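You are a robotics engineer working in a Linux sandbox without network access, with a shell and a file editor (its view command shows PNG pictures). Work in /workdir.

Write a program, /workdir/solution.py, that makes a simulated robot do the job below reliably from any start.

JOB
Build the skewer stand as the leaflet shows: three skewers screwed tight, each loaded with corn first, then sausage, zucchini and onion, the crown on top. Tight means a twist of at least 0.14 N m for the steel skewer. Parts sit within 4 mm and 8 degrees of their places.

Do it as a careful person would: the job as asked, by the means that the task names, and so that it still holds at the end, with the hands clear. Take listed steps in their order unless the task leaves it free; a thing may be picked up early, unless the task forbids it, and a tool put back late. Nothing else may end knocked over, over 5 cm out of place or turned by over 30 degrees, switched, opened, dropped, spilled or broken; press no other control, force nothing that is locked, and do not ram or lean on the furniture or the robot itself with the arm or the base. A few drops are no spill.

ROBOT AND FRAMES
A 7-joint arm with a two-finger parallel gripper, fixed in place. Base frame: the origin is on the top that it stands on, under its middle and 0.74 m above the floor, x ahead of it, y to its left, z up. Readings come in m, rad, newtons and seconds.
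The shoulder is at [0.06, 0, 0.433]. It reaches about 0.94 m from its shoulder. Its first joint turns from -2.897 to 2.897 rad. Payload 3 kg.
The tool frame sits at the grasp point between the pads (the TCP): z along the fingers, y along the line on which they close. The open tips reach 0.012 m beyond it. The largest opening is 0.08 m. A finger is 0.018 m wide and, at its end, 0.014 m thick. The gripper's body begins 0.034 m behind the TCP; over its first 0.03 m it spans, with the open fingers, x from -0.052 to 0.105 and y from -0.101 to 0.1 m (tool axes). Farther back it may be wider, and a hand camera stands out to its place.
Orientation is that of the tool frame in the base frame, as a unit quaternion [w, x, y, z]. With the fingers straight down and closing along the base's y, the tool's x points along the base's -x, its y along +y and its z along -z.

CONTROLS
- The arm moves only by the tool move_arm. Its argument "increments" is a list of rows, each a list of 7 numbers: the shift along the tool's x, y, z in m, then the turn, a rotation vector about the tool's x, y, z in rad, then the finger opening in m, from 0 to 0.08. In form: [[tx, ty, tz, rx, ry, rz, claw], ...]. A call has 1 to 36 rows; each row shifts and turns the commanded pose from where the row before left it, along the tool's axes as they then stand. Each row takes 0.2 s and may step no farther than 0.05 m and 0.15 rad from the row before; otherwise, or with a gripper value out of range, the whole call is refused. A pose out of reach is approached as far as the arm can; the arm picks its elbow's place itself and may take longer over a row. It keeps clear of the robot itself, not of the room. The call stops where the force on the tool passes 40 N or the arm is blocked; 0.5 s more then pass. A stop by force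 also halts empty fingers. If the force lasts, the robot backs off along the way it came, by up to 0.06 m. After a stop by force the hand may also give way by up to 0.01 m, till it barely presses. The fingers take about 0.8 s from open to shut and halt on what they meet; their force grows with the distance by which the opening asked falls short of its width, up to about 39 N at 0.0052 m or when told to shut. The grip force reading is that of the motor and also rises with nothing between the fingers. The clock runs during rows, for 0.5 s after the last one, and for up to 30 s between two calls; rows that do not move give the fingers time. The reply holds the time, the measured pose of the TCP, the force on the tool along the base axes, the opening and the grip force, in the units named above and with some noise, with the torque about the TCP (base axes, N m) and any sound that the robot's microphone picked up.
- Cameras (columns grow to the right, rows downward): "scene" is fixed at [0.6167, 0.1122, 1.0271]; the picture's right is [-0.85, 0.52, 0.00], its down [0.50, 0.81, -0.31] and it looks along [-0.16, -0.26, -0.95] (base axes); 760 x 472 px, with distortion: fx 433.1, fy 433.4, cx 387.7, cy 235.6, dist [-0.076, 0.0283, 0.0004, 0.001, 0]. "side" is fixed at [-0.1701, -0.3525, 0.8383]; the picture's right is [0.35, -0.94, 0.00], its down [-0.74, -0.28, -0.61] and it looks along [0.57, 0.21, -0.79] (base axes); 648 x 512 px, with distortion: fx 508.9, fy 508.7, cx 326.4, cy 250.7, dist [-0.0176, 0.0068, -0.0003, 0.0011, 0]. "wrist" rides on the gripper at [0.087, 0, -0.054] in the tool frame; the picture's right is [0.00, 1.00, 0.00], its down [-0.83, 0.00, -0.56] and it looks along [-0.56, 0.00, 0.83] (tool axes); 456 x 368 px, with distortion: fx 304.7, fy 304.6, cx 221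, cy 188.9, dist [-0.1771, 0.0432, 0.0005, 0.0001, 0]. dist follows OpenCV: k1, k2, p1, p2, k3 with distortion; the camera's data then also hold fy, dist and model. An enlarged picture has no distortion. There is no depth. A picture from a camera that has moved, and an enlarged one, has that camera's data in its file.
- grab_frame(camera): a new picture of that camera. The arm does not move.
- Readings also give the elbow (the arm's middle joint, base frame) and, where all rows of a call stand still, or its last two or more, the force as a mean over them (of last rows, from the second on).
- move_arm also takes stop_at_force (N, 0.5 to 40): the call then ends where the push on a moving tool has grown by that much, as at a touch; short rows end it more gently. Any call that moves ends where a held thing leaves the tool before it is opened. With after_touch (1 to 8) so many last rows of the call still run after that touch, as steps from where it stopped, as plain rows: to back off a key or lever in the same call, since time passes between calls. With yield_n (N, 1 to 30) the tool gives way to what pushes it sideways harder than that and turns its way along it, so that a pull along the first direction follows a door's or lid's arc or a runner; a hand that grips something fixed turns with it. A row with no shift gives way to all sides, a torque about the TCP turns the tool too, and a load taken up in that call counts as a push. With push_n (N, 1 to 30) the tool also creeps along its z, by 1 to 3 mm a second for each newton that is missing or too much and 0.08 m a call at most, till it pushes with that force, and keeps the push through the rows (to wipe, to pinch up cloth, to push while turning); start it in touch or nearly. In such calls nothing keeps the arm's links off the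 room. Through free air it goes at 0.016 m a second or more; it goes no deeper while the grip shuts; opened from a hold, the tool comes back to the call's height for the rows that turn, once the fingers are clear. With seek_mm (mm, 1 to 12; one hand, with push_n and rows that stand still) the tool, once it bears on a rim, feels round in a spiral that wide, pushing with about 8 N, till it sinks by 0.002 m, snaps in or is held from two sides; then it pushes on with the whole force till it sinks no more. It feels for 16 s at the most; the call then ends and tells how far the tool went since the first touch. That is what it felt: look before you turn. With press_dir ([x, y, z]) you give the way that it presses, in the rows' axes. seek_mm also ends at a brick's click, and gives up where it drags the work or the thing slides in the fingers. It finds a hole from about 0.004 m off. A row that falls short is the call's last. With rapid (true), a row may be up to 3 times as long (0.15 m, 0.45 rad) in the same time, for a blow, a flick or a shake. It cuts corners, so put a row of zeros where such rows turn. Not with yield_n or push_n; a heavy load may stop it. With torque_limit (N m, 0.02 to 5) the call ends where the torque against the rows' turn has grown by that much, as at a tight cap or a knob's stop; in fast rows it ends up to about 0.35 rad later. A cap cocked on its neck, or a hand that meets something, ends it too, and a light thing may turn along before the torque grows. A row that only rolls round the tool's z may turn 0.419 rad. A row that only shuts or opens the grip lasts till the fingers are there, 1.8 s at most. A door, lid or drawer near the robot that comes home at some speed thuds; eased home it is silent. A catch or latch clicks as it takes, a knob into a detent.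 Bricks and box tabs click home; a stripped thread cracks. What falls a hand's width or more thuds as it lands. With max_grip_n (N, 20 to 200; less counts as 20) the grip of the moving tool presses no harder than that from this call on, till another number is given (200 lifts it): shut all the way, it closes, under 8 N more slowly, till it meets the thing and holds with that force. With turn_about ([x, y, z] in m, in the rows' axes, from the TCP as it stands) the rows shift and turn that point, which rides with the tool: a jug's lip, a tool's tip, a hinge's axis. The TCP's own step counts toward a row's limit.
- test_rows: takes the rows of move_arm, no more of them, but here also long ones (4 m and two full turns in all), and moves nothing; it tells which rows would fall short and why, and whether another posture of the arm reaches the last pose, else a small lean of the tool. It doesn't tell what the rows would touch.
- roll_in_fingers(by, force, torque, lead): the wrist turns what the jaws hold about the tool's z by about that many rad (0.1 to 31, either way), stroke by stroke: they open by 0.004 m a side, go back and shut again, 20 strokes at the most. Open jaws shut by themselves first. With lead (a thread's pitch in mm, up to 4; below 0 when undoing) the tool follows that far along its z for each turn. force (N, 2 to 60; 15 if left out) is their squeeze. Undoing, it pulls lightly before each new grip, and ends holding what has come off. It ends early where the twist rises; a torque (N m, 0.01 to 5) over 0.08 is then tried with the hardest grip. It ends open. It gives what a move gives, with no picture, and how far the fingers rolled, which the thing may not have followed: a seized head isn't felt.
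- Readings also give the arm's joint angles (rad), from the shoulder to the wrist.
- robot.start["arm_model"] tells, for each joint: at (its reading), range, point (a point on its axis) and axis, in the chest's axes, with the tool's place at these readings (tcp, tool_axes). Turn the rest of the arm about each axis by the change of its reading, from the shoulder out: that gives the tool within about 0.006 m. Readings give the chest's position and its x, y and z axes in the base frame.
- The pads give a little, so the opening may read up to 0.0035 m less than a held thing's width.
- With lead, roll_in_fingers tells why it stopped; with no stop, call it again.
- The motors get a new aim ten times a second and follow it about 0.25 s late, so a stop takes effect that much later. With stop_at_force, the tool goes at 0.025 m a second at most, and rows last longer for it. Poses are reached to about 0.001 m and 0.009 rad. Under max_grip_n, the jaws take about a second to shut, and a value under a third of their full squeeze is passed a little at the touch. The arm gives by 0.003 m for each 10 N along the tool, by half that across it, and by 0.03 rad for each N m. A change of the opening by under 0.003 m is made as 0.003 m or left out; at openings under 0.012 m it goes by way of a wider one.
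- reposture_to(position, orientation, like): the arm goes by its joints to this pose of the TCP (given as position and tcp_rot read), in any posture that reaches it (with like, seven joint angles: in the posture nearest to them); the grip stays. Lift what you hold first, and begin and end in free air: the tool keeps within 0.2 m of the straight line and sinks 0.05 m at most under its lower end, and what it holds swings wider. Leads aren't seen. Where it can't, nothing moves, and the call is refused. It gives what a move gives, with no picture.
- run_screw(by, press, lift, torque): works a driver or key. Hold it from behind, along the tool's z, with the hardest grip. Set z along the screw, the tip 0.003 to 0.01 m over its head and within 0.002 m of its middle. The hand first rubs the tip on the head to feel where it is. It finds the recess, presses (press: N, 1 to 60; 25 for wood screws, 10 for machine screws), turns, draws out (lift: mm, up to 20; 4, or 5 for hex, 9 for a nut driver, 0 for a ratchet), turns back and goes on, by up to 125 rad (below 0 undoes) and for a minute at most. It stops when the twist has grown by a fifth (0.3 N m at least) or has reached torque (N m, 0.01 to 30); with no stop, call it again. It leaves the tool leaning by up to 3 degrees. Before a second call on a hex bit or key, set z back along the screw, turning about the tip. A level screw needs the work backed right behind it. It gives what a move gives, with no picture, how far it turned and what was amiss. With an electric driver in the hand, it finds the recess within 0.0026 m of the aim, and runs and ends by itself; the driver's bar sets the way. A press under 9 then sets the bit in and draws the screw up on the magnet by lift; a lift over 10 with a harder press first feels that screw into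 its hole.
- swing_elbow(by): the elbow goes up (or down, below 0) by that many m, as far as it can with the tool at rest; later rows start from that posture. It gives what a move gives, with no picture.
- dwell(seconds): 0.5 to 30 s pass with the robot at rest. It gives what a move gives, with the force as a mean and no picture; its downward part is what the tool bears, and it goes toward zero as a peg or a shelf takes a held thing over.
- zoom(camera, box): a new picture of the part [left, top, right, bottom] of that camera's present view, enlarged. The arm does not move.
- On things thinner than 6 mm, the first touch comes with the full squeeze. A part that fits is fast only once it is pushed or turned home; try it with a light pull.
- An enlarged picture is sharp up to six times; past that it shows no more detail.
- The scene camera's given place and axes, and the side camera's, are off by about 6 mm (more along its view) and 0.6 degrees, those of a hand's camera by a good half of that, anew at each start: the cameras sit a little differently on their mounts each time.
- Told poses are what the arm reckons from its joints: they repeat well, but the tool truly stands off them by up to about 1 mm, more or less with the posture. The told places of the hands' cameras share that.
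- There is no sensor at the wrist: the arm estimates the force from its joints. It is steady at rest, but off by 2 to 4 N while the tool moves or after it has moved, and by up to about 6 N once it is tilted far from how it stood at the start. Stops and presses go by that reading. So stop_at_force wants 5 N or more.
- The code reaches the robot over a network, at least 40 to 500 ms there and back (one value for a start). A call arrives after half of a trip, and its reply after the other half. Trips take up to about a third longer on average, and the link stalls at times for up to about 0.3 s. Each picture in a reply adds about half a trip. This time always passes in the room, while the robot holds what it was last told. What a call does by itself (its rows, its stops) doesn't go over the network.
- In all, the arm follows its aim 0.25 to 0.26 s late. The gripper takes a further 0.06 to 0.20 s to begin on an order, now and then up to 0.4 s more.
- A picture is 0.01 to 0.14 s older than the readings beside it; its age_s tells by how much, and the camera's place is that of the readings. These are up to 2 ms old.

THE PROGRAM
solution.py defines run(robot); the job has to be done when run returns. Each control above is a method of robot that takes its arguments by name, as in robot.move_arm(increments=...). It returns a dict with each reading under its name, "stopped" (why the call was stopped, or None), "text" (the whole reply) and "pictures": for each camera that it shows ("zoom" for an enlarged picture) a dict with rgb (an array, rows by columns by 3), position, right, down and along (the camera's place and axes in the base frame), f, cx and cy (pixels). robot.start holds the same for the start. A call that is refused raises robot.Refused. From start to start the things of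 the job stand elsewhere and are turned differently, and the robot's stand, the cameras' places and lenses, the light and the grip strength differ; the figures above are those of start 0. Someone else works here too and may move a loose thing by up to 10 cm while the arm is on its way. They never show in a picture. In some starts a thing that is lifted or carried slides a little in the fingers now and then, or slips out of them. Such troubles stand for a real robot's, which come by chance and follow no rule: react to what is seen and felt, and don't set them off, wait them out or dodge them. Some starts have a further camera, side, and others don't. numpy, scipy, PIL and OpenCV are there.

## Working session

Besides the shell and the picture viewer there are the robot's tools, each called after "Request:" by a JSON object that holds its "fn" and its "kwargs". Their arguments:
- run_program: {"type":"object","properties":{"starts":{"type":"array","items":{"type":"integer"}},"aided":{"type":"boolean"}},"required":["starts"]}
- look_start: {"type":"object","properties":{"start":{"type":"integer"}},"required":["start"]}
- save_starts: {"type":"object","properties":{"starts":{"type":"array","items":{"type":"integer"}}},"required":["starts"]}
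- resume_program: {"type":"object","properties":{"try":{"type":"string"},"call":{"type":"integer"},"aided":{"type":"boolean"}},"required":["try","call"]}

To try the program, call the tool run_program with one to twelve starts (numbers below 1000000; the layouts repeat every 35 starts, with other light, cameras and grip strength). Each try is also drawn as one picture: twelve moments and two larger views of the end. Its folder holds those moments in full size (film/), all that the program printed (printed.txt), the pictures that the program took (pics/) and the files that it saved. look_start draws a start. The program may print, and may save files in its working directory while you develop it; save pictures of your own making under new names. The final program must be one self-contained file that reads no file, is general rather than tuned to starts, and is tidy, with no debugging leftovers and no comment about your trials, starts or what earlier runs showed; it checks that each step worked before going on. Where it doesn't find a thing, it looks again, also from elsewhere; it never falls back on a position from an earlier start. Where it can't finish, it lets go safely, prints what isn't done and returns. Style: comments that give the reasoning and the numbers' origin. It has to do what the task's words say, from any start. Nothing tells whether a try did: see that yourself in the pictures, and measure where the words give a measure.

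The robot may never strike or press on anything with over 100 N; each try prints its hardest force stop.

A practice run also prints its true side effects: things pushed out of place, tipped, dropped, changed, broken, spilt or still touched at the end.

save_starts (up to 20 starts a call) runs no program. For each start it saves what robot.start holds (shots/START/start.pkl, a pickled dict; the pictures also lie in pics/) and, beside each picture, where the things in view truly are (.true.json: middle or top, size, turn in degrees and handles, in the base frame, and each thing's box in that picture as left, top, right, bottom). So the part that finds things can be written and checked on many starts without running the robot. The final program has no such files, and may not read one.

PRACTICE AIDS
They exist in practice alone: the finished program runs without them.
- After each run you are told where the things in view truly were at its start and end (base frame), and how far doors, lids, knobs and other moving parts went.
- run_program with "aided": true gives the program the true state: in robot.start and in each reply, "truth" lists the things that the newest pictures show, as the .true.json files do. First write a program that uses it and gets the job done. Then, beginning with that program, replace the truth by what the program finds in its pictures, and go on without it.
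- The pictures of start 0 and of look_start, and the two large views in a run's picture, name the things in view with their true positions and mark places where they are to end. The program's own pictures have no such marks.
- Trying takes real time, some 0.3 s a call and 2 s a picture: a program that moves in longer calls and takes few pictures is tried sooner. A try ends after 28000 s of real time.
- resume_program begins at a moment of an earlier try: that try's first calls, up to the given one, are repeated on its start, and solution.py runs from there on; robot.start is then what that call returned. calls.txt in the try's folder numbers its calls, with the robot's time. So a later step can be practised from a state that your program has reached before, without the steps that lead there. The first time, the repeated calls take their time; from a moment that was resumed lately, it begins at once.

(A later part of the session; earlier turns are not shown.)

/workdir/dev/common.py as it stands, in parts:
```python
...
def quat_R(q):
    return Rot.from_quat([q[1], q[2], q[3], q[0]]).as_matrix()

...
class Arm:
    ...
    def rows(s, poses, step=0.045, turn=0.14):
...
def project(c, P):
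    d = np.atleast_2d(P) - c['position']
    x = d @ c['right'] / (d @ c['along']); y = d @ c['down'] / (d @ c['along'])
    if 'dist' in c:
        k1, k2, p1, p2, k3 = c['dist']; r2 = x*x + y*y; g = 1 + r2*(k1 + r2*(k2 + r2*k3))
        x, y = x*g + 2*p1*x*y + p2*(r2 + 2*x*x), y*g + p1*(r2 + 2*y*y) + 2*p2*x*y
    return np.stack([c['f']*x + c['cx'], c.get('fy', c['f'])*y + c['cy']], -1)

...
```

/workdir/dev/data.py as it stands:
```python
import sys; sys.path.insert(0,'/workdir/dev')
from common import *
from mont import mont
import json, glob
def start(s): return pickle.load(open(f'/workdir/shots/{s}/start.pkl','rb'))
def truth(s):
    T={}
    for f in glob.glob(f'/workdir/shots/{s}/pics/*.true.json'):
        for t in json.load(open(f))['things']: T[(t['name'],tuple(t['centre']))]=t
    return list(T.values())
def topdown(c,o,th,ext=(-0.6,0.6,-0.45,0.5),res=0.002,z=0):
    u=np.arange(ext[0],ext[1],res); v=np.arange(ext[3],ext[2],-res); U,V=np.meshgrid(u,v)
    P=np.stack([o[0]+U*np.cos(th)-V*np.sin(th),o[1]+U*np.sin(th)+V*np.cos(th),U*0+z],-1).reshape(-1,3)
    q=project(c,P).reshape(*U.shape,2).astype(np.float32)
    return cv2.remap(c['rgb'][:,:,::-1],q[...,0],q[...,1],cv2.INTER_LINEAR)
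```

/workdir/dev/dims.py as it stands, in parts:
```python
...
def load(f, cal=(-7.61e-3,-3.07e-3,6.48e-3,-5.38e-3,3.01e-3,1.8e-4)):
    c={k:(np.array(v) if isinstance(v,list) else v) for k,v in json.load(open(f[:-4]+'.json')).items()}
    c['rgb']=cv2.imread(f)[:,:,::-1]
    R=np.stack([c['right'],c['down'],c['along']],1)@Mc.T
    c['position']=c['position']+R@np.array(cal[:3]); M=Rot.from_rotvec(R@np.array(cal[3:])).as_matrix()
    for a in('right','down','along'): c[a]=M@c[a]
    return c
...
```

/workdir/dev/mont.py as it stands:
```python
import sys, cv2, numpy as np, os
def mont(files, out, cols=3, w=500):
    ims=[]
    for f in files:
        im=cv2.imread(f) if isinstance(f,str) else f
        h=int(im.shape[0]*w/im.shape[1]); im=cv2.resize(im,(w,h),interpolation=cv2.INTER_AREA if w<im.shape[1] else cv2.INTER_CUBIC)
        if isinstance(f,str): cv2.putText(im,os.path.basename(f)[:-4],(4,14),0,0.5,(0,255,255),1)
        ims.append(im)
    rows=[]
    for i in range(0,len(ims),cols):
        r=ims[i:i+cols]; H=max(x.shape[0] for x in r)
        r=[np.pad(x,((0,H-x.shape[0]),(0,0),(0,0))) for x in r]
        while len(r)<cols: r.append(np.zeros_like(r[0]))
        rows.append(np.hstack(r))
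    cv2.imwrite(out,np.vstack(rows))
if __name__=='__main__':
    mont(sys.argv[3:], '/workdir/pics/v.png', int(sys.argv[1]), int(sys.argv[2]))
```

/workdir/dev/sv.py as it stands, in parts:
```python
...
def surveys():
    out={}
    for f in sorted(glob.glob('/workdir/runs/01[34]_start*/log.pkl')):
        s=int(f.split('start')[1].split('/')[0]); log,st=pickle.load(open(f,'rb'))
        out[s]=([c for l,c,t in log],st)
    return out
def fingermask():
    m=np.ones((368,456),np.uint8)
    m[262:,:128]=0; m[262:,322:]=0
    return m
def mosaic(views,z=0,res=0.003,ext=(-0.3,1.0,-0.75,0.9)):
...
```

View /workdir/pics/v.png

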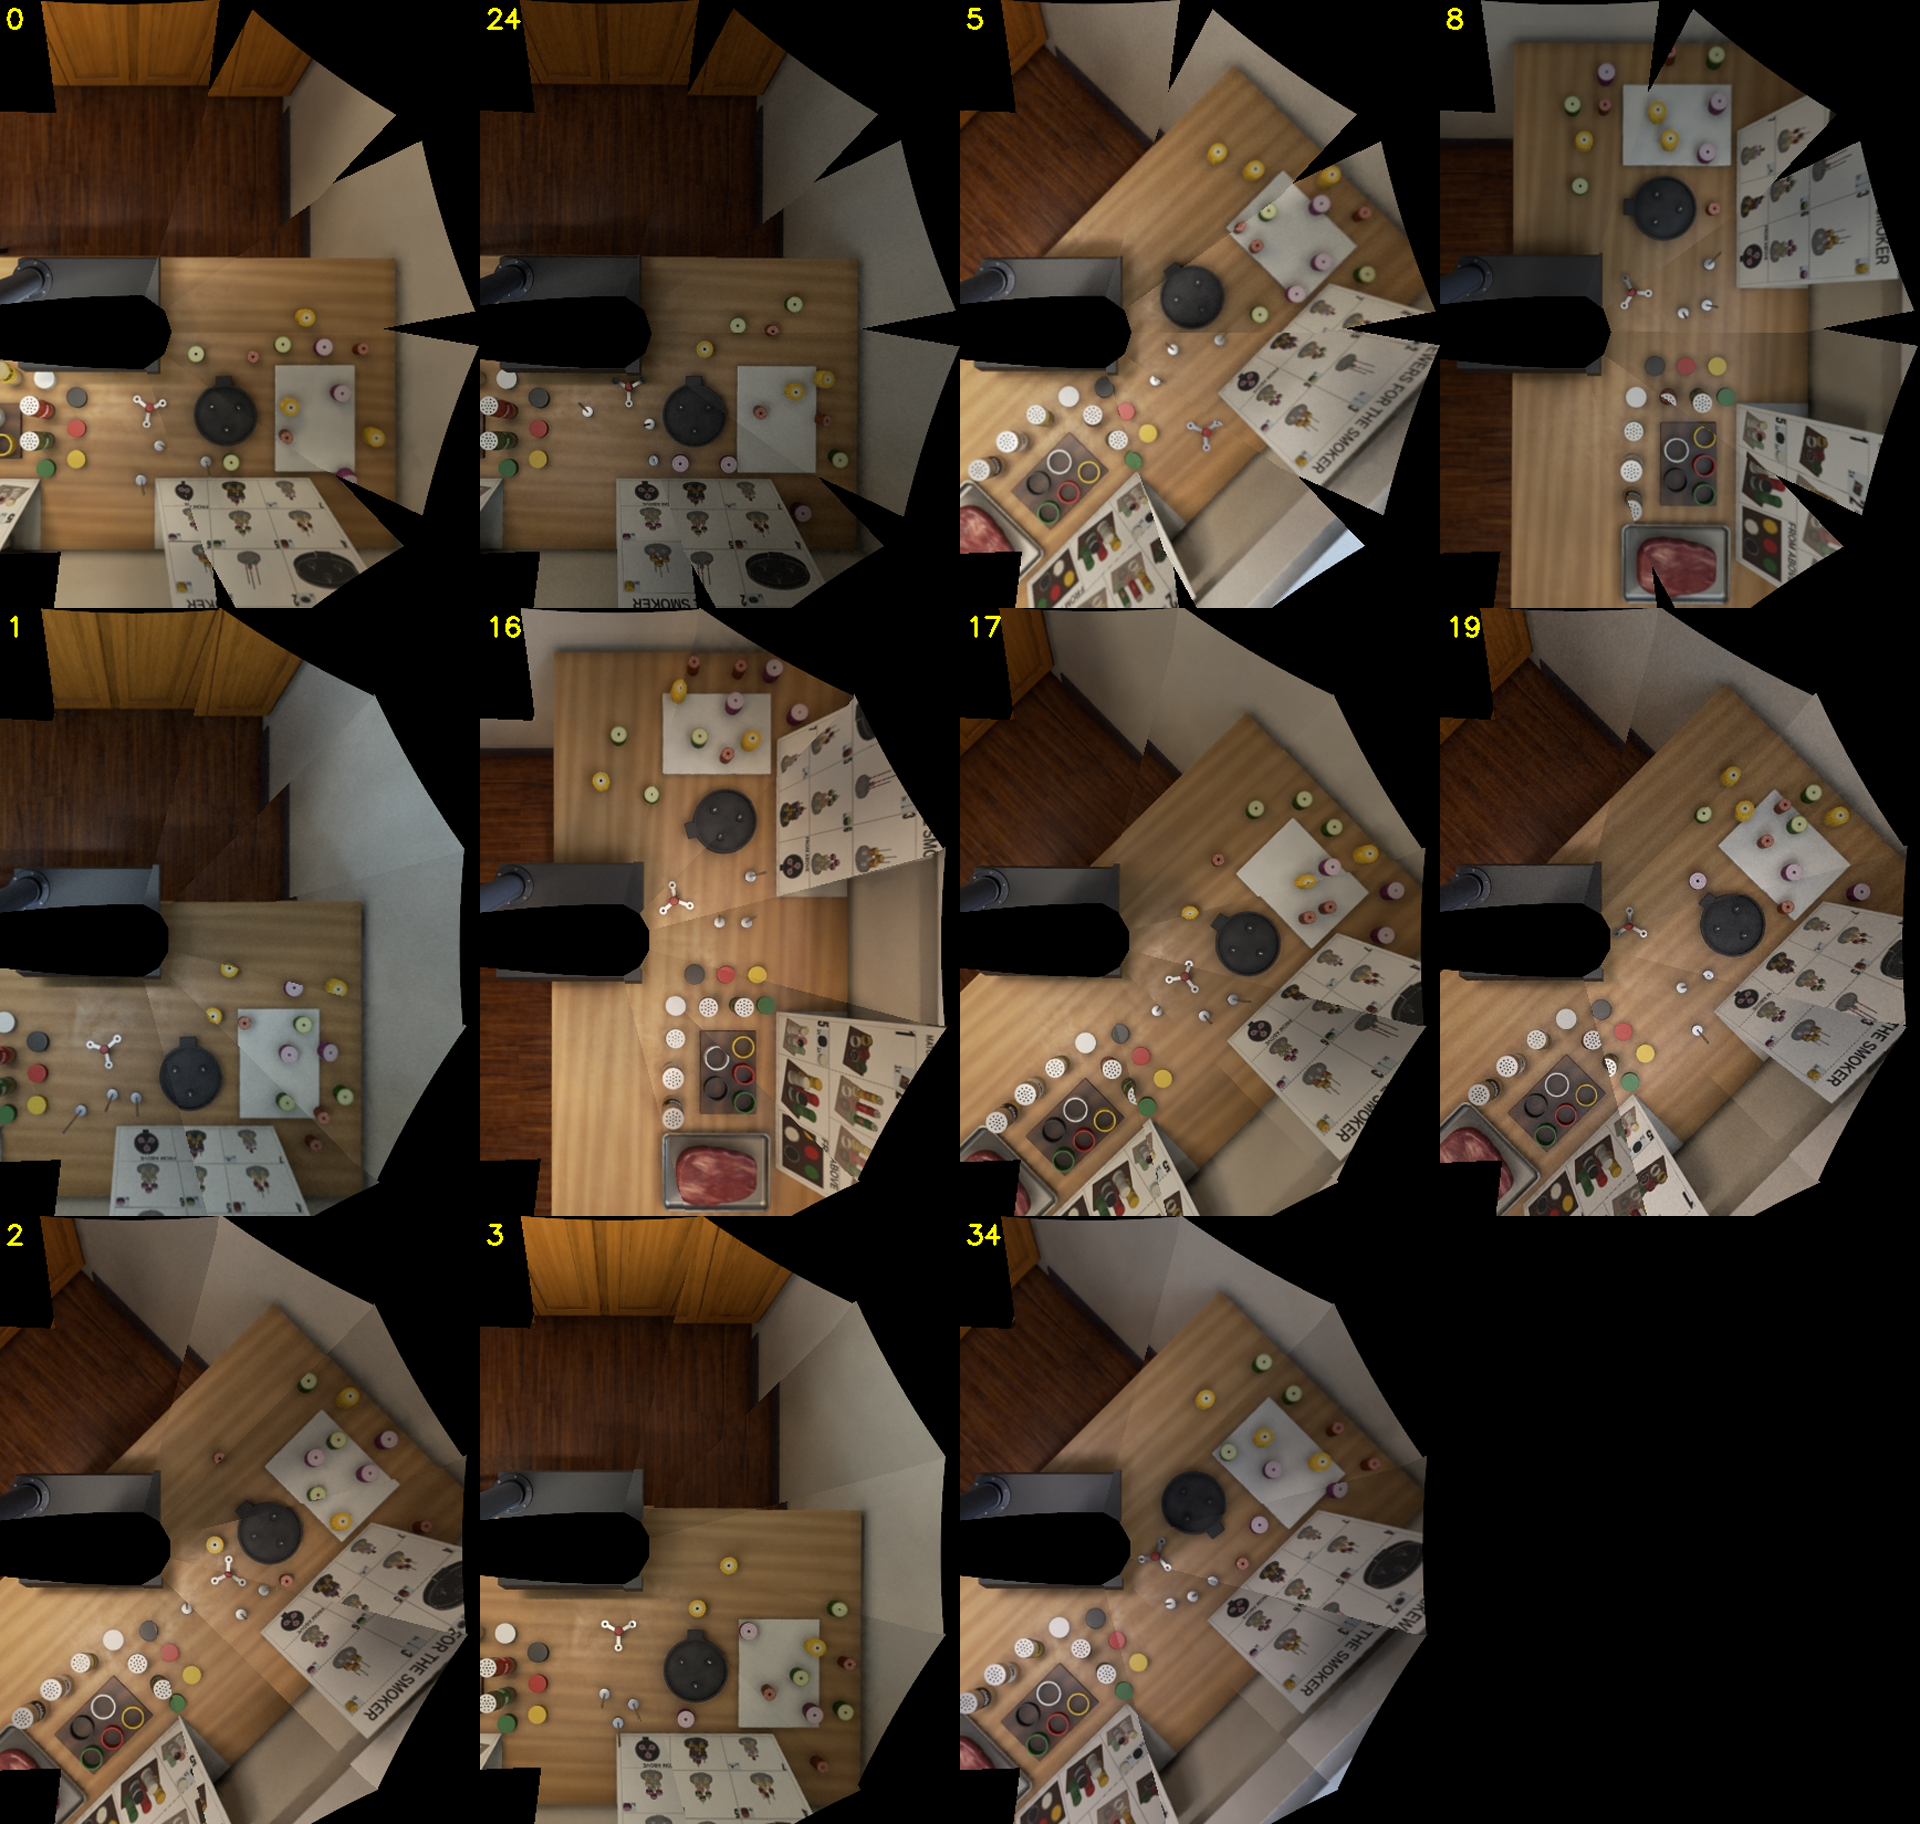

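```bash
cd /workdir; cat > dev/c0.py <<'E'
from sv import *
S=surveys()
def samp(c,P):
    q=project(c,P).astype(np.float32); 
    d=P-c['position']; ca=(d@c['along'])/np.linalg.norm(d,axis=1)
    ok=(cv2.remap(fingermask(),q[None,:,0],q[None,:,1],0)[0]>0)&(ca>0.65)
    return cv2.remap(c['rgb'].astype(np.float32),q[None,:,0],q[None,:,1],1)[0],ok
def ring(C,r,z):
    t=np.arange(24)*np.pi/12; return np.stack([C[0]+r*np.cos(t),C[1]+r*np.sin(t),0*t+z],1)
def ch(x): 
    x=np.log(x+4); return np.array([x[0]-x[1],x[2]-x[1],x.mean()])
np.set_printoptions(precision=2,suppress=True,linewidth=200)
for s,(V,st) in S.items():
    T=truth(s); rows={}
    for t in T:
        if t['name'] in('corn wheel','sausage slice','zucchini slice','onion slice') and t['tilt']==0 and t['foot_top_z'][0]<0.002:
            C=np.array(t['centre']); z=t['foot_top_z'][1]; r=t['size'][0]/2
            c=min(V,key=lambda c:np.linalg.norm(c['position'][:2]-C[:2]))
            a,ok=samp(c,ring(C,r*0.7,z)); w,ok2=samp(c,ring(C,0.05,0))
            if ok.all() and ok2.sum()>10: rows.setdefault(t['name'][:4],[]).append((ch(np.median(a,0))-ch(np.median(w[ok2],0)),ch(np.median(w[ok2],0))))
    print(s,'wood',np.mean([x[1] for v in rows.values() for x in v],0),*[f'{k} {np.mean([x[0] for x in v],0)}' for k,v in sorted(rows.items())])
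L=[]
for s in (1,16,2):
    im=mosaic(S[s][0]).astype(np.float32); l=np.log(cv2.GaussianBlur(im,(0,0),1)+4)
    for x,lo,hi in((l[...,2]-l[...,1],-0.2,0.9),(l[...,0]-l[...,1],-1,0.2),(l.mean(2),2.5,5.5)):
        L.append(cv2.applyColorMap(np.clip((x-lo)/(hi-lo)*255,0,255).astype(np.uint8),cv2.COLORMAP_TURBO))
mont(L,'/workdir/pics/v.png',6,320)
E
cd dev; python3 c0.py
```

```text
0 wood [ 0.29 -0.47  4.32] corn [-0.07 -0.61  0.18] onio [-0.15  0.45  0.57] saus [0.12 0.22 0.07] zucc [-0.25  0.06  0.57]
24 wood [ 0.25 -0.41  4.04] corn [-0.02 -0.62  0.12] onio [-0.13  0.4   0.51] saus [0.12 0.23 0.16] zucc [-0.28  0.1   0.52]
5 wood [ 0.29 -0.42  4.33] corn [-0.08 -0.48  0.22] saus [0.13 0.25 0.15] zucc [-0.26  0.08  0.51]
8 wood [ 0.21 -0.36  4.15] corn [-0.06 -0.66  0.17] onio [-0.17  0.41  0.6 ] saus [0.16 0.23 0.14] zucc [-0.26  0.09  0.49]
1 wood [ 0.17 -0.33  4.33] corn [-0.03 -0.53  0.14] onio [-0.14  0.4   0.52] saus [0.15 0.26 0.18] zucc [-0.27  0.11  0.66]
16 wood [ 0.32 -0.47  4.24] corn [-0.08 -0.72  0.12] onio [-0.14  0.43  0.55] saus [0.13 0.29 0.19] zucc [-0.27  0.1   0.48]
17 wood [ 0.3  -0.47  4.22] corn [-0.06 -0.54  0.21] onio [-0.16  0.47  0.59] saus [0.14 0.2  0.03] zucc [-0.28  0.11  0.52]
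19 wood [ 0.27 -0.4   4.3 ] corn [-0.05 -0.55  0.21] onio [-0.14  0.42  0.54] zucc [-0.28  0.13  0.58]
2 wood [ 0.31 -0.45  4.17] corn [-0.07 -0.52  0.28] onio [-0.13  0.5   0.56] saus [0.15 0.22 0.06] zucc [-0.3   0.15  0.55]
3 wood [ 0.28 -0.47  4.21] corn [-0.05 -0.54  0.2 ] onio [-0.14  0.4   0.67] saus [0.13 0.3  0.21] zucc [-0.28  0.12  0.54]
34 wood [ 0.28 -0.36  4.22] corn [-0.05 -0.56  0.17] onio [-0.15  0.41  0.54] saus [0.13 0.24 0.17] zucc [-0.27  0.1   0.51]
```

View /workdir/pics/v.png

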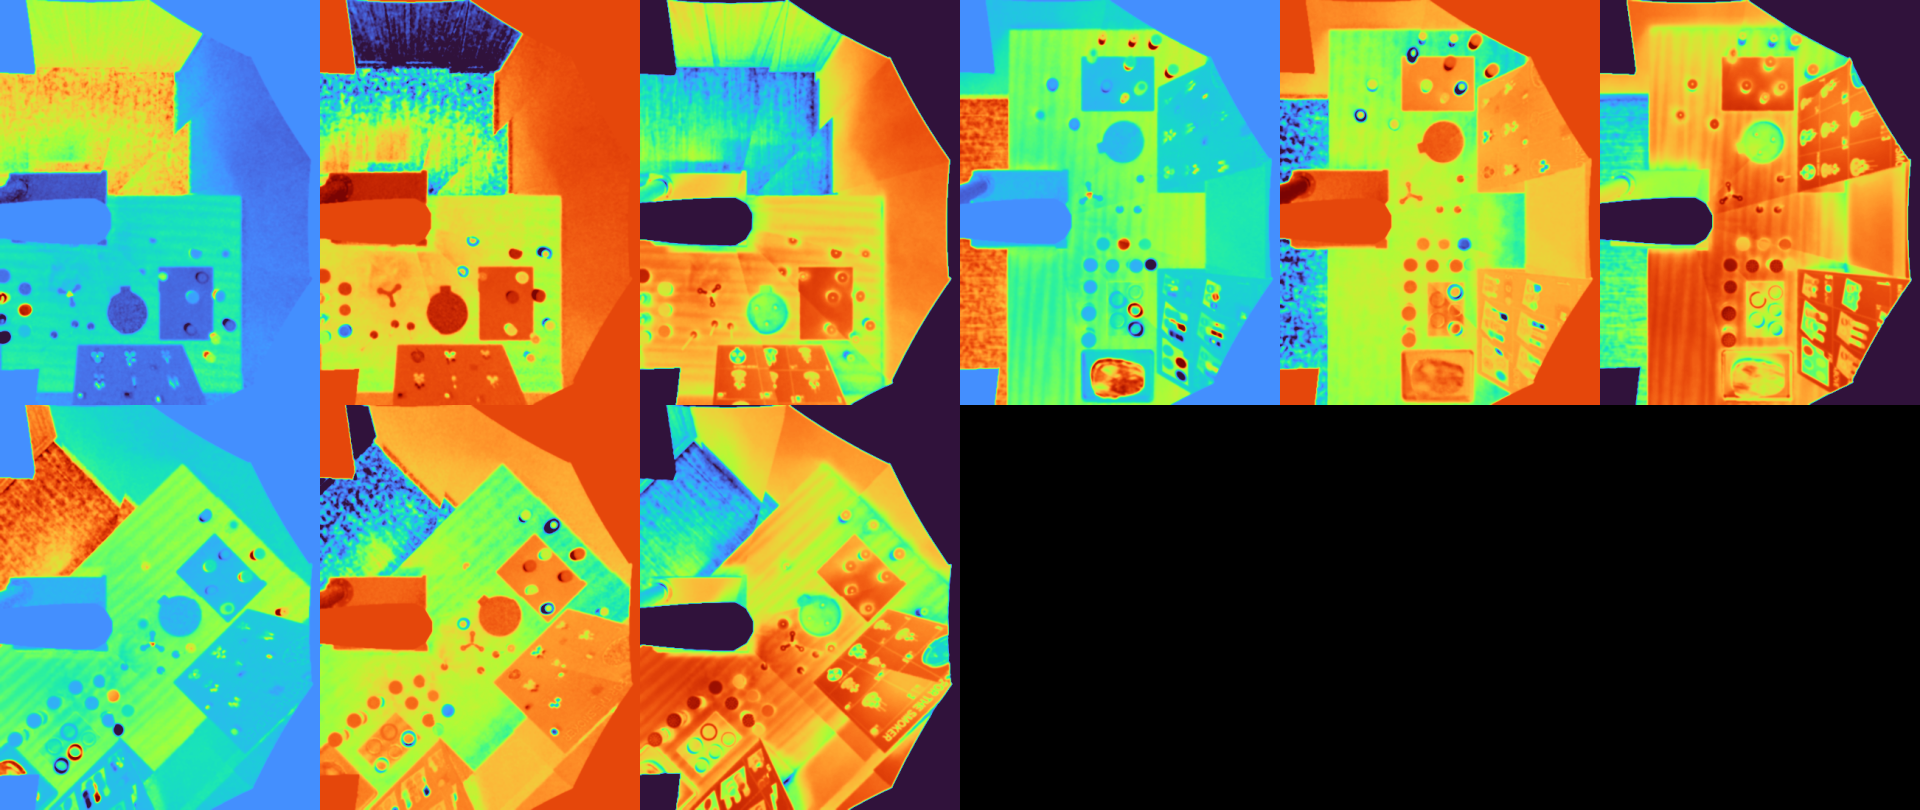

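```bash
cd /workdir; ls runs/012_start1/pics | grep -v json | tr '\n' ' '; ls runs/003_start1/pics | grep -v json | tr '\n' ' '; ls runs/004_start1/pics | grep -v json | tr '\n' ' '; python3 dev/mont.py 4 456 $(ls runs/012_start1/pics/*_wrist.png | tail -16)
```

```text
111_wrist.png 119_wrist.png 124_wrist.png 126_wrist.png 128_wrist.png 133_wrist.png 138_wrist.png 140_wrist.png 142_wrist.png 147_wrist.png 151_wrist.png 154_wrist.png 156_wrist.png 160_wrist.png 165_wrist.png 167_wrist.png 170_wrist.png 000_scene.png 000_side.png 000_wrist.png 001_zoom.png 002_zoom.png 003_zoom.png 004_zoom.png 005_zoom.png 006_zoom.png 007_zoom.png 009_wrist.png 012_wrist.png 013_zoom.png 015_wrist.png 016_zoom.png 000_scene.png 000_side.png 000_wrist.png 001_zoom.png 005_zoom.png 007_zoom.png 010_zoom.png 012_zoom.png 015_zoom.png 017_zoom.png 022_wrist.png 023_zoom.png 024_zoom.png 027_zoom.png 029_wrist.png 030_zoom.png 031_zoom.png 034_zoom.png 038_zoom.png 040_zoom.png 042_zoom.png 045_zoom.png 
```

View /workdir/pics/v.png

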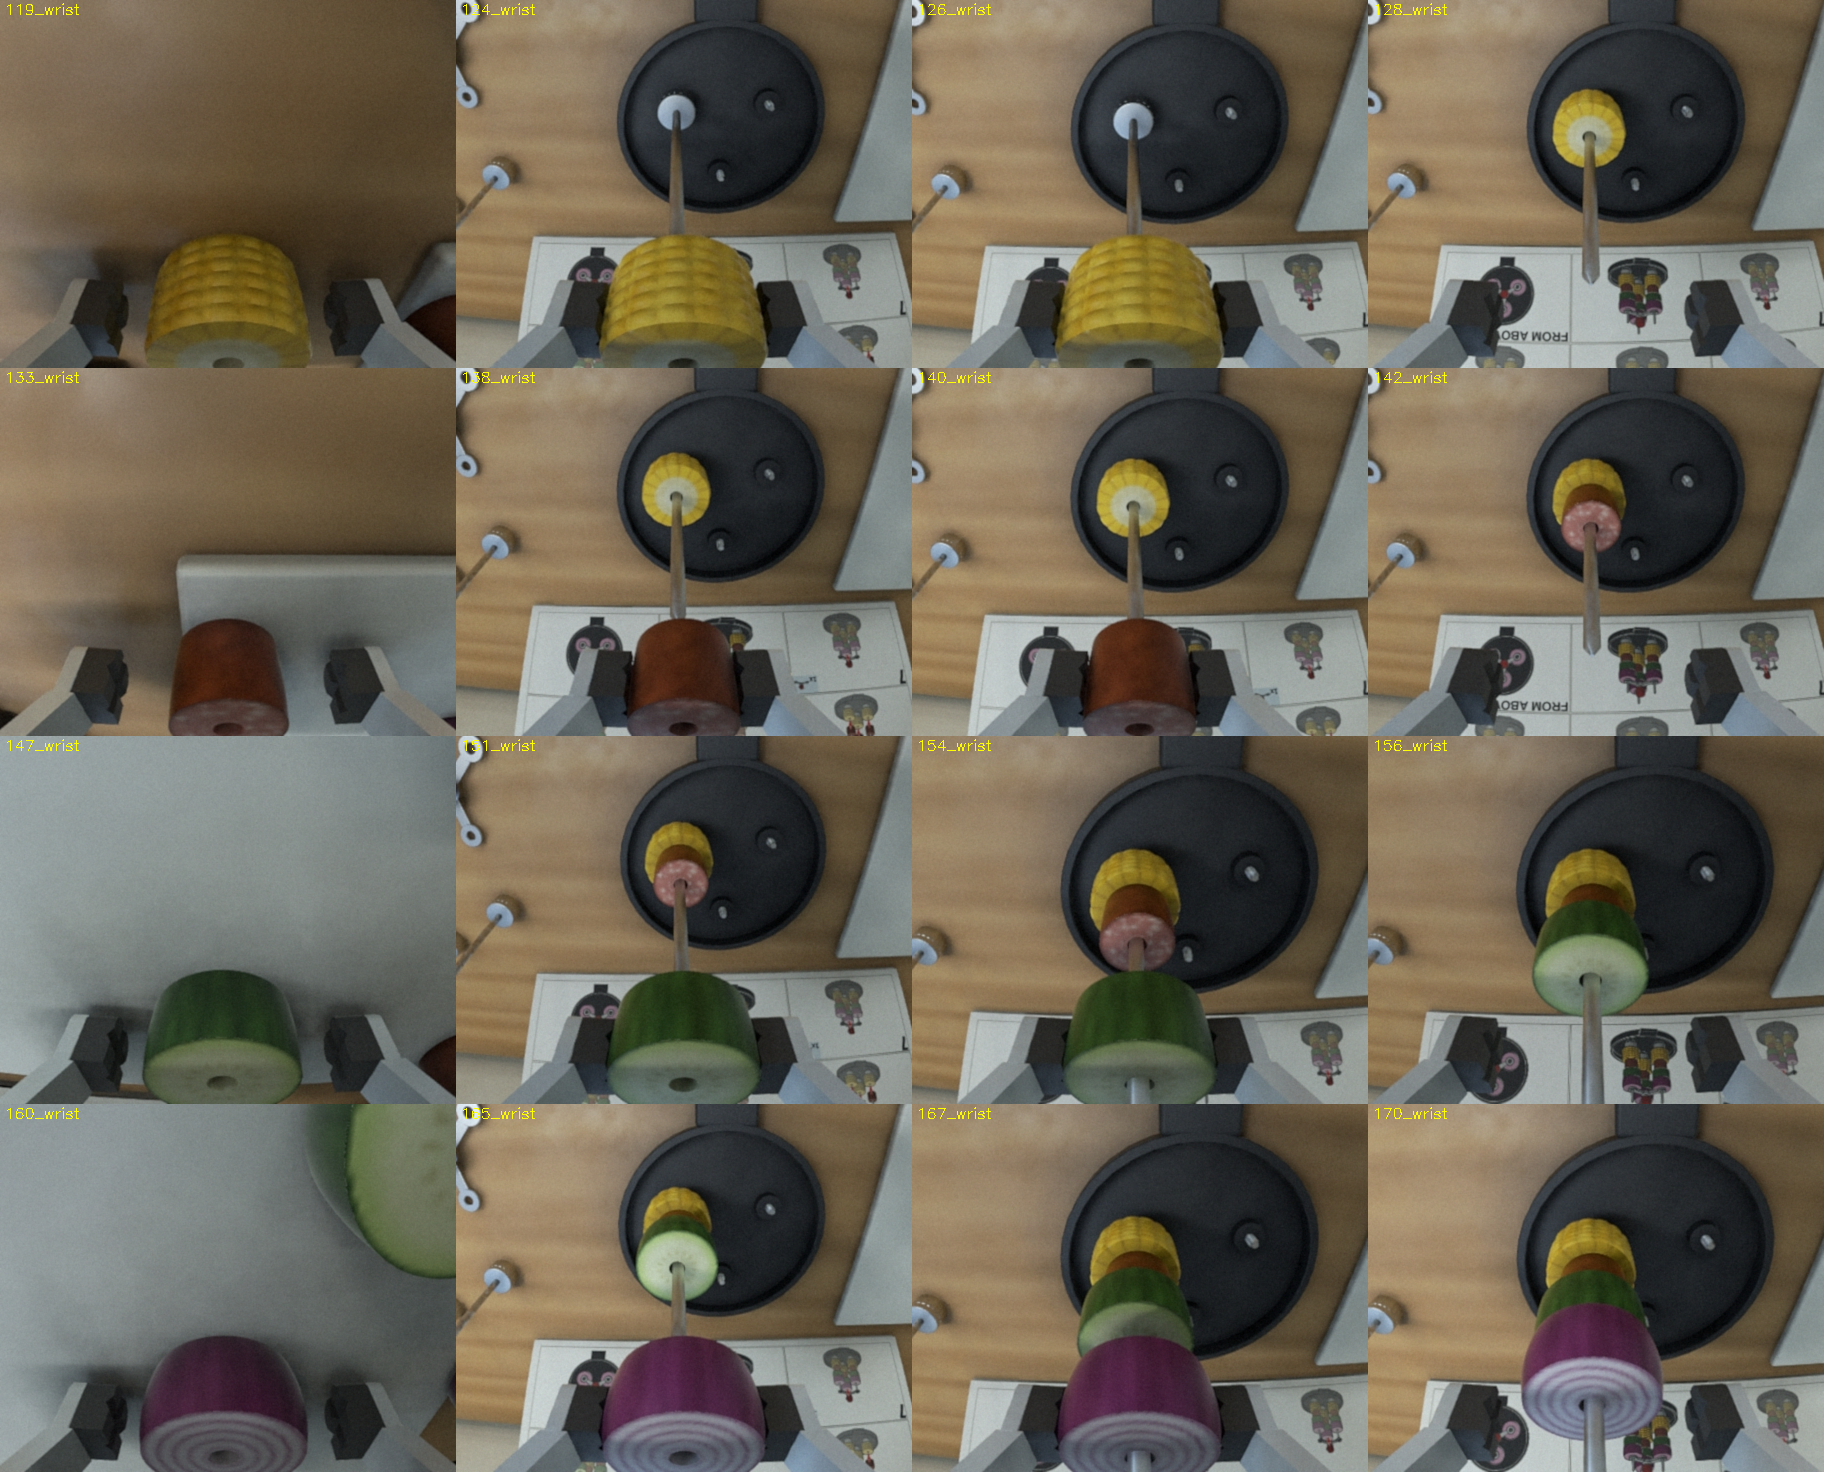

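```bash
mkdir -p /workdir/src; cd /workdir; cat > src/a_base.py <<'E'
"""Build the upright skewer stand of the leaflet.

The hand camera surveys the table, is calibrated on the pan, and then looks at each part
again just before it is taken and just before it is put on. Lengths are in m, angles in
rad; a pose is a 4 x 4 matrix. Sizes of parts, room and hand were measured in calibrated
pictures, except where a comment names the robot's description.
"""
from collections import namedtuple
from itertools import product

import cv2
import numpy as np
from scipy.spatial.transform import Rotation

UP = np.array([0.0, 0.0, 1.0])
TURN = 2 * np.pi


# ---------------------------------------------------------------------------- geometry

def pose(position=(0, 0, 0), turn=(0, 0, 0)):
    """A pose from a position and either a rotation vector or a matrix of axes."""
    result = np.eye(4)
    result[:3, :3] = turn if np.ndim(turn) == 2 else Rotation.from_rotvec(turn).as_matrix()
    result[:3, 3] = position
    return result


def place(frame, points):
    return np.asarray(points) @ frame[:3, :3].T + frame[:3, 3]


def inverse(frame):
    return pose(-frame[:3, 3] @ frame[:3, :3], frame[:3, :3].T)


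def shifted(frame, by):
    return pose(by) @ frame


def rotation_vector(matrix):
    return Rotation.from_matrix(matrix[:3, :3]).as_rotvec()


def heading(vector):
    return np.arctan2(vector[1], vector[0])


def level(angle):
    """The level unit vector with this heading."""
    return np.stack([np.cos(angle), np.sin(angle), np.zeros_like(angle)], -1)


def wrap(angle, period=TURN):
    return (angle + period / 2) % period - period / 2


def tilt(frame):
    return np.arccos(np.clip(frame[2, 2], -1, 1))


def apart(a, b):
    """Distance on the table's plane."""
    return np.linalg.norm(np.asarray(a)[..., :2] - np.asarray(b)[..., :2], axis=-1)


def circle(radius, height, count=48, centre=(0, 0, 0)):
    return radius * level(np.arange(count) * TURN / count) + height * UP + centre


def line(start, end, step):
    count = int(np.ceil(np.linalg.norm(np.subtract(end, start)) / step)) + 1
    return np.linspace(start, end, count)


def ramp(value, low, high):
    """0 at low, 1 at high and straight between."""
    return np.clip((value - low) / (high - low), 0, 1)
E
cat > src/b_view.py <<'E'


# ---------------------------------------------------------------------------- pictures

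class Camera:
    """What all pictures of the hand camera share: its true seat and its colour cast."""

    def __init__(self, start):
        model = start["arm_model"]
        tool = pose(start["position"], np.transpose(model["tool_axes"]))
        self.seat = inverse(tool) @ self.told_pose(start["pictures"]["wrist"])
        self.error = np.eye(4)
        self.doubt = 0.010  # how far the told place may be off until it is calibrated
        self.wood = np.zeros(2)

    @staticmethod
    def told_pose(picture):
        axes = np.stack([picture[name] for name in ("right", "down", "along")], 1)
        return pose(picture["position"], Rotation.from_matrix(axes).as_matrix())


class View:
    """One picture of the hand camera, read by points in the base frame."""

    def __init__(self, picture, camera, opening):
        self.camera, self.opening = camera, opening
        self.told = camera.told_pose(picture)
        self.tool = self.told @ inverse(camera.seat)
        self.focal = np.array([picture["f"], picture.get("fy", picture["f"])])
        self.middle = np.array([picture["cx"], picture["cy"]])
        self.distortion = picture.get("dist", (0, 0, 0, 0, 0))
        self.rgb = cv2.GaussianBlur(picture["rgb"].astype(np.float32), (0, 0), 0.7)
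        self.open = np.ones(self.rgb.shape[:2], np.uint8)
        self.open[:2], self.open[-2:], self.open[:, :2], self.open[:, -2:] = 0, 0, 0, 0
        for side in (-1, 1):
            self.hide(place(self.tool, self.finger(side)))

    def finger(self, side):
        """Corners round a finger, in tool axes, grown by the doubt in the camera's seat."""
        grow, inner = self.camera.doubt, self.opening / 2
        return [(x * (0.011 + grow), side * (inner + y), z)
                for x in (-1, 1)
                for y, z in ((-grow, 0.013 + grow), (0.016 + grow, 0.013 + grow),
                             (-grow, -0.03), (0.03 + grow, -0.03))]

    def hide(self, corners):
        """Leave out the part of the picture that a near body with these corners covers."""
        hull = cv2.convexHull(np.round(self.pixels(corners)).astype(np.int32))
        cv2.fillConvexPoly(self.open, hull, 0)

    @property
    def pose(self):
        return self.told @ self.camera.error

    @property
    def eye(self):
        return self.pose[:3, 3]

    def pixels(self, points, error=None):
        frame = self.pose if error is None else self.told @ error
        local = (np.asarray(points) - frame[:3, 3]) @ frame[:3, :3]
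        flat = local[..., :2] / np.maximum(local[..., 2:], 1e-4)
        # The lens model holds only inside the picture: keep what lies far out, far out.
        x, y = flat[..., 0].clip(-3, 3), flat[..., 1].clip(-3, 3)
        k1, k2, p1, p2, k3 = self.distortion
        r2 = np.minimum(x * x + y * y, 1.6)
        gain = 1 + r2 * (k1 + r2 * (k2 + r2 * k3))
        bent = np.stack([x * gain + 2 * p1 * x * y + p2 * (r2 + 2 * x * x),
                         y * gain + 2 * p2 * x * y + p1 * (r2 + 2 * y * y)], -1)
        return bent * self.focal + self.middle

    def read(self, pixels):
        """Colours at a grid of pixels, and whether each is in open view."""
        grid = np.atleast_2d(pixels.T).T.astype(np.float32).reshape(len(pixels), -1, 2)
        rgb = cv2.remap(self.rgb, grid, None, cv2.INTER_LINEAR, borderMode=cv2.BORDER_REPLICATE)
        seen = cv2.remap(self.open, grid, None, cv2.INTER_NEAREST) > 0
        return rgb.reshape(*pixels.shape[:-1], 3), seen.reshape(pixels.shape[:-1])

    def tones(self, points):
        """Brightness, warmth and pinkness at these points, and whether each is seen.

        All three are logarithms, so shadow changes only the first. Warmth (red over blue)
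        and pinkness (red and blue over green) count from the table's wood, which takes out
        the colour cast of the light and the camera.
        """
        rgb, seen = self.read(self.pixels(points))
        red, green, blue = np.moveaxis(np.log(rgb + 4), -1, 0)
        return Tones((red + green + blue) / 3, red - blue - self.camera.wood[0],
                     red + blue - 2 * green - self.camera.wood[1], seen)


Tones = namedtuple("Tones", "bright warm pink seen")


def plan_grid(centre, half, cell, height):
    """Points of a level square, as rows by columns by 3."""
    steps = np.arange(-half, half + cell / 2, cell)
    x, y = np.meshgrid(steps + centre[0], steps + centre[1])
    return np.stack([x, y, np.full_like(x, height)], -1)
E
cat > dev/lib.py <<'E'
import sys, glob, pickle, json
sys.path.insert(0,'/workdir/dev')
exec(''.join(open(f).read() for f in sorted(glob.glob('/workdir/src/[a-y]_*.py'))))
from mont import mont
from data import truth
np.set_printoptions(precision=4,suppress=True,linewidth=200)
def surveys(only=None):
    out={}
    for f in sorted(glob.glob('/workdir/runs/01[34]_start*/log.pkl')):
        s=int(f.split('start')[1].split('/')[0])
        if only and s not in only: continue
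        log,st=pickle.load(open(f,'rb')); cam=Camera(st)
        out[s]=[View(c,cam,0.08) for l,c,t in log]
    return out
def bgr(v,s=1,gam=0.8):
    return cv2.resize((255*(v.rgb[:,:,::-1]/255.)**gam).astype(np.uint8),None,fx=s,fy=s,interpolation=cv2.INTER_CUBIC)
def dots(im,q,s=1,col=(0,0,255),r=0):
    for p in q: cv2.circle(im,tuple(np.round((p+0.5)*s-0.5).astype(int)),r,col,-1)
def show(L,cols,w): mont(L,'/workdir/pics/v.png',cols,w)
E
cat > dev/t0.py <<'E'
from lib import *
S=surveys(); L=[]
for s,V in S.items():
    v=V[3]; print(s, v.camera.seat[:3,3], rotation_vector(v.camera.seat)); im=bgr(v); im[v.open==0]//=2; L.append(im[200:])
show(L,4,456)
E
cd dev; python3 t0.py
```

```text
0 [ 0.087  -0.0003 -0.0531] [-0.468  -0.4678  1.5204]
24 [ 0.0867 -0.0004 -0.0533] [-0.4677 -0.4687  1.5209]
5 [ 0.087  -0.0003 -0.0535] [-0.4692 -0.4662  1.5173]
8 [ 0.0865  0.0003 -0.0531] [-0.468  -0.4669  1.5192]
1 [ 0.0865 -0.0001 -0.0533] [-0.4676 -0.4669  1.5199]
16 [ 0.0867 -0.0003 -0.0532] [-0.4678 -0.4677  1.5206]
17 [ 0.0871 -0.     -0.0535] [-0.468  -0.4663  1.521 ]
19 [ 0.0863  0.0002 -0.0533] [-0.4686 -0.4679  1.5196]
2 [ 0.0869  0.0003 -0.0535] [-0.467  -0.4696  1.5206]
3 [ 0.0868 -0.0003 -0.0533] [-0.4691 -0.4685  1.5199]
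34 [ 0.0866 -0.0007 -0.0531] [-0.4674 -0.4692  1.5202]
```

View /workdir/pics/v.png

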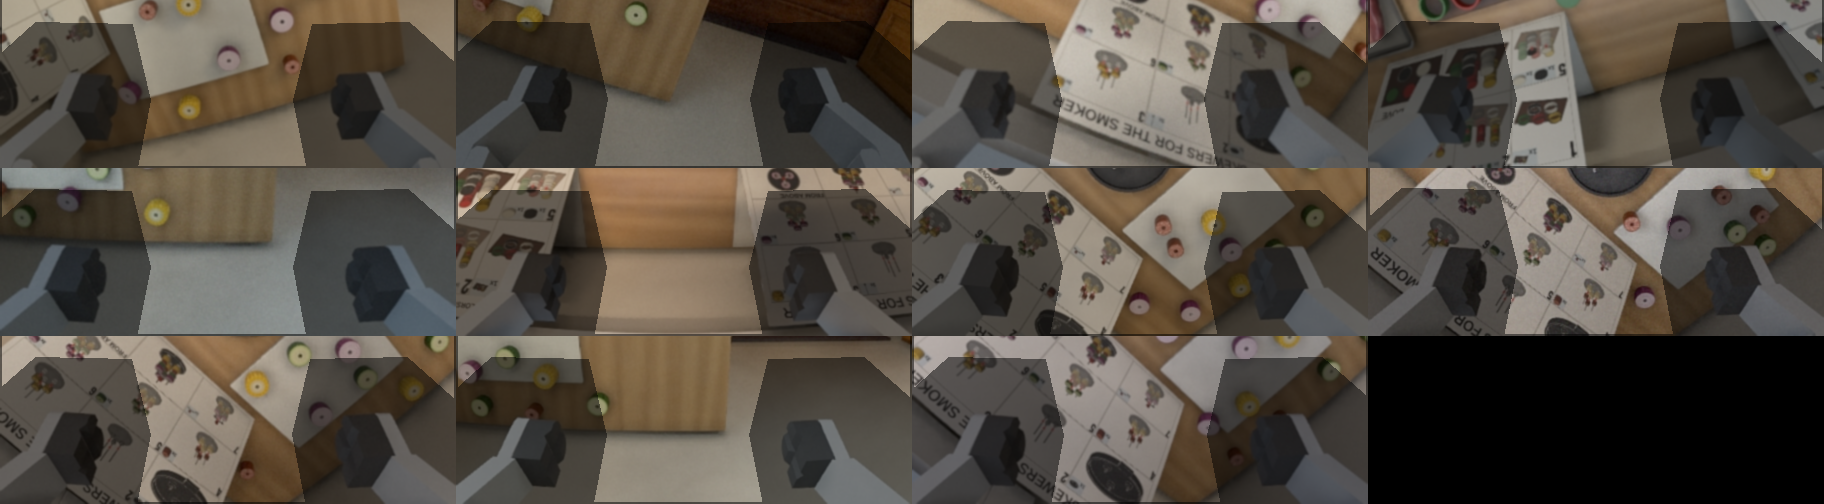

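```bash
cd /workdir/dev; cat > t1.py <<'E'
from lib import *
from common import quat_R
for f in sorted(glob.glob('/workdir/runs/01[34]_start*/log.pkl'))[2:7]:
    log,st=pickle.load(open(f,'rb')); cam=Camera(st)
    print(f, cam.seat[:3,3], st['position'], st['arm_model']['tcp'], st['chest position'])
    for l,c,t in log:
        s=inverse(pose(l['position'],quat_R(l['tcp_rot'])))@cam.told_pose(c)
        print('   ',np.round(s[:3,3]*1000,1), np.round(rotation_vector(inverse(cam.seat)@s)*1000,1))
E
python3 t1.py
```

```text
/workdir/runs/013_start5/log.pkl [ 0.087  -0.0003 -0.0535] [0.4132, 0.376, 0.2616] [0.4133, 0.3757, -0.1713] [0.0001, 0.0002, 0.4331]
    [ 86.4   0.3 -53.1] [-1.  -0.9 -0.2]
    [ 86.7   0.3 -53.3] [-0.9 -1.  -0.9]
    [ 86.7   0.6 -52.9] [-0.8 -1.7 -1.2]
    [ 86.8  -0.  -53. ] [-0.1 -2.3 -1.8]
    [ 86.8  -0.1 -53.5] [ 2.4 -0.2  0.2]
    [ 86.5  -0.3 -53. ] [ 1.7 -2.3 -2.5]
/workdir/runs/013_start8/log.pkl [ 0.0865  0.0003 -0.0531] [0.1667, 0.4973, 0.2923] [0.1668, 0.4974, -0.1408] [0.0001, 0.0001, 0.433]
    [ 86.2   0.1 -53.7] [ 0.  -1.2  2.8]
    [ 86.3  -0.1 -53.4] [-0.5  1.   0.4]
    [ 86.3   0.4 -53.7] [-0.3 -0.8 -2.2]
    [ 86.4   0.8 -53.1] [-0.2 -0.6  0.5]
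    [ 86.5   0.5 -53.1] [ 1.3 -1.2 -0.7]
    [ 86.7   0.5 -53.3] [ 0.3 -7.  -2.6]
/workdir/runs/014_start1/log.pkl [ 0.0865 -0.0001 -0.0533] [0.5226, -0.0198, 0.319] [0.5226, -0.0197, -0.1138] [0.0001, -0.0, 0.4331]
    [ 86.3   0.4 -53.7] [-0.5 -2.3 -1.5]
    [ 86.2  -0.3 -53.8] [ 0.3  0.8 -0.3]
    [ 85.7  -0.9 -54. ] [ 4.7  4.6 -1.5]
    [ 86.6  -0.6 -53.4] [0.5 1.4 0.4]
    [ 86.2   0.1 -53.3] [ 1.4 -0.7 -1.6]
    [ 86.6   0.1 -52.7] [-1.5  0.2  2. ]
    [ 87.1  -0.1 -53.5] [0.7 1.  1.9]
/workdir/runs/014_start16/log.pkl [ 0.0867 -0.0003 -0.0532] [0.3146, 0.3692, 0.3319] [0.3148, 0.369, -0.1011] [-0.0001, 0.0, 0.433]
    [ 86.5   0.1 -54.1] [ 0.9 -1.5  4.8]
    [ 86.7   0.1 -53.1] [-1.1 -2.7 -2.8]
    [ 87.2   0.1 -52.8] [ 1.2  5.7 -5.6]
    [ 87.   -0.3 -53.4] [0.2 1.6 1.8]
    [ 87.1   0.4 -53.2] [-0.2  1.9  4.9]
    [ 86.5  -0.3 -53.7] [-0.2 -2.  -1.8]
    [ 86.3   0.3 -53.3] [ 0.2 -0.3 -2.1]
/workdir/runs/014_start17/log.pkl [ 0.0871 -0.     -0.0535] [0.5214, 0.0257, 0.33] [0.5213, 0.0258, -0.1029] [0.0001, -0.0, 0.433]
    [ 86.7   0.3 -53.1] [-2.2 -0.8  0.7]
    [ 87.1   0.1 -53.7] [-0.6  0.7 -0.7]
    [ 87.    0.3 -53.1] [-1.1  1.4  0.6]
    [ 86.8   0.4 -53.2] [ 0.3 -0.3 -0.8]
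    [ 86.8  -0.  -53.1] [-0.9 -0.3  0.3]
    [ 86.7  -0.2 -53.2] [-0.  -0.7 -1.5]
    [ 86.5  -0.3 -53.3] [ 1.1 -1.8 -1.5]
```

```bash
cd /workdir; sed -i 's/self.doubt = 0.010  #/self.doubt = 0.005  #/' src/b_view.py
cat > src/c_room.py <<'E'


# ---------------------------------------------------------------------------- the room

def plan_of(views, cell):
    """A plan of the table's plane: each cell has the tones of the view most nearly above."""
    points = plan_grid((0.3, 0.0), 0.95, cell, 0.0)
    nearest = np.full(points.shape[:2], np.inf)
    layers = np.zeros((3, *nearest.shape), np.float32)
    for view in views:
        tones = view.tones(points)
        distance = np.where(tones.seen, apart(points, view.eye), np.inf)
        layers = np.where(distance < nearest, tones[:3], layers)
        nearest = np.minimum(nearest, distance)
    return points, Tones(*layers, np.isfinite(nearest))


def wood_colour(views):
    """Warmth and pinkness of the table: of all bright colours near the robot, the commonest."""
    points, plan = plan_of(views, 0.01)
    near = plan.seen & (apart(points, (0, 0)) < 0.6)
    near &= plan.bright > np.percentile(plan.bright[near], 80) - 0.7
    near &= plan.warm > np.percentile(plan.warm[near], 35)
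    return views[0].camera.wood + [np.median(plan.warm[near]), np.median(plan.pink[near])]


# The table stands in a corner. Its own axes start there: x along the back wall, y along the
# side wall. The leaflet leans against the back wall.
TABLE_DEPTH = 0.79
LEAFLET_FROM, LEAFLET_TO, LEAFLET_FOOT = 0.235, 0.655, 0.19
BORDERS = {  # where wood meets something pale: start, end, direction to the wood
    "side wall": ((0, 0.05, 0), (0, TABLE_DEPTH - 0.02, 0), (1, 0, 0)),
    "back wall": ((0.02, 0, 0), (0.95, 0, 0), (0, 1, 0)),
    "leaflet": ((LEAFLET_FROM, LEAFLET_FOOT, 0), (LEAFLET_TO, LEAFLET_FOOT, 0), (0, 1, 0)),
}


def find_corner(views):
    """The pose of the table's corner, from a search of all places and headings."""
    cell = 0.01
    points, plan = plan_of(views, cell)
    wood = np.where(plan.seen, ramp(plan.warm, -0.4, -0.15) - 0.5, 0).astype(np.float32)
    wood[plan.warm > 0.55] = 0  # floor and cupboards are browner still and tell nothing
    reach = plan_grid((0, 0), 1.0, cell, 0.0)
    best = (-np.inf, None)
    for angle in np.radians(np.arange(0, 360, 2)):
        pattern = np.zeros(reach.shape[:2], np.float32)
        for start, end, inward in BORDERS.values():
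            for step in (-0.04, -0.03, -0.02, -0.01, 0.01, 0.02, 0.03, 0.04):
                strip = line(start, end, cell) + step * np.array(inward)
                column, row, _ = np.round((place(pose(turn=angle * UP), strip) + 1.0) / cell).astype(int).T
                pattern[row, column] = np.sign(step)
        score = cv2.filter2D(wood, -1, pattern, borderType=cv2.BORDER_CONSTANT)
        if score.max() > best[0]:
            best = (score.max(), pose(points.reshape(-1, 3)[score.argmax()], angle * UP))
    return best
E
cat > dev/t2.py <<'E'
from lib import *
import time
S=surveys(); L=[]
for s,V in S.items():
    t=time.time(); cam=V[0].camera; cam.wood=wood_colour(V); sc,C=find_corner(V)
    print(s,cam.wood,round(sc),C[:2,3],np.degrees(heading(C[:3,0])),time.time()-t)
    P=place(C,plan_grid((0.45,0.4),0.55,0.002,0)); im=np.zeros(P.shape,np.float32); near=np.full(P.shape[:2],9.)
    for v in V:
        rgb,seen=v.read(v.pixels(P)); d=np.where(seen,apart(P,v.eye),10); k=d<near; im[k]=rgb[k]; near[k]=d[k]
    im=(255*(im[:,:,::-1]/255)**0.7).astype(np.uint8).copy()
    for a,b,_ in BORDERS.values(): dots(im,(line(a,b,0.02)[:,:2]-[-0.1,-0.15])/0.002,r=1)
    cv2.putText(im,str(s),(5,25),0,0.8,(0,255,255),2); L.append(im)
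show(L,4,480)
E
cd dev; python3 t2.py
```

```text
0 [ 0.6664 -0.1425] 299 [ 0.77 -0.4 ] 89.99999999999999 0.8879945278167725
24 [ 0.5838 -0.1242] 300 [ 0.73 -0.4 ] 89.99999999999999 0.9100313186645508
5 [ 0.6075 -0.1167] 268 [0.88 0.27] 132.0 0.8675112724304199
8 [ 0.529  -0.1045] 327 [0.53 0.77] 178.0 0.9254002571105957
1 [ 0.4398 -0.1193] 441 [0.68 0.1 ] 180.0 0.8905818462371826
16 [ 0.6531 -0.0982] 293 [ 0.51 -0.78] 92.0 0.8505384922027588
17 [ 0.6405 -0.1153] 284 [0.9  0.19] 134.0 0.9206039905548096
19 [ 0.5806 -0.0744] 292 [0.91 0.26] 134.0 0.9156355857849121
2 [ 0.6618 -0.1117] 296 [0.44 0.67] -134.0 0.8614532947540283
3 [ 0.6782 -0.1383] 432 [0.74 0.1 ] 180.0 0.9237501621246338
34 [ 0.539  -0.0403] 313 [0.4 0.7] -134.0 0.8886592388153076
```

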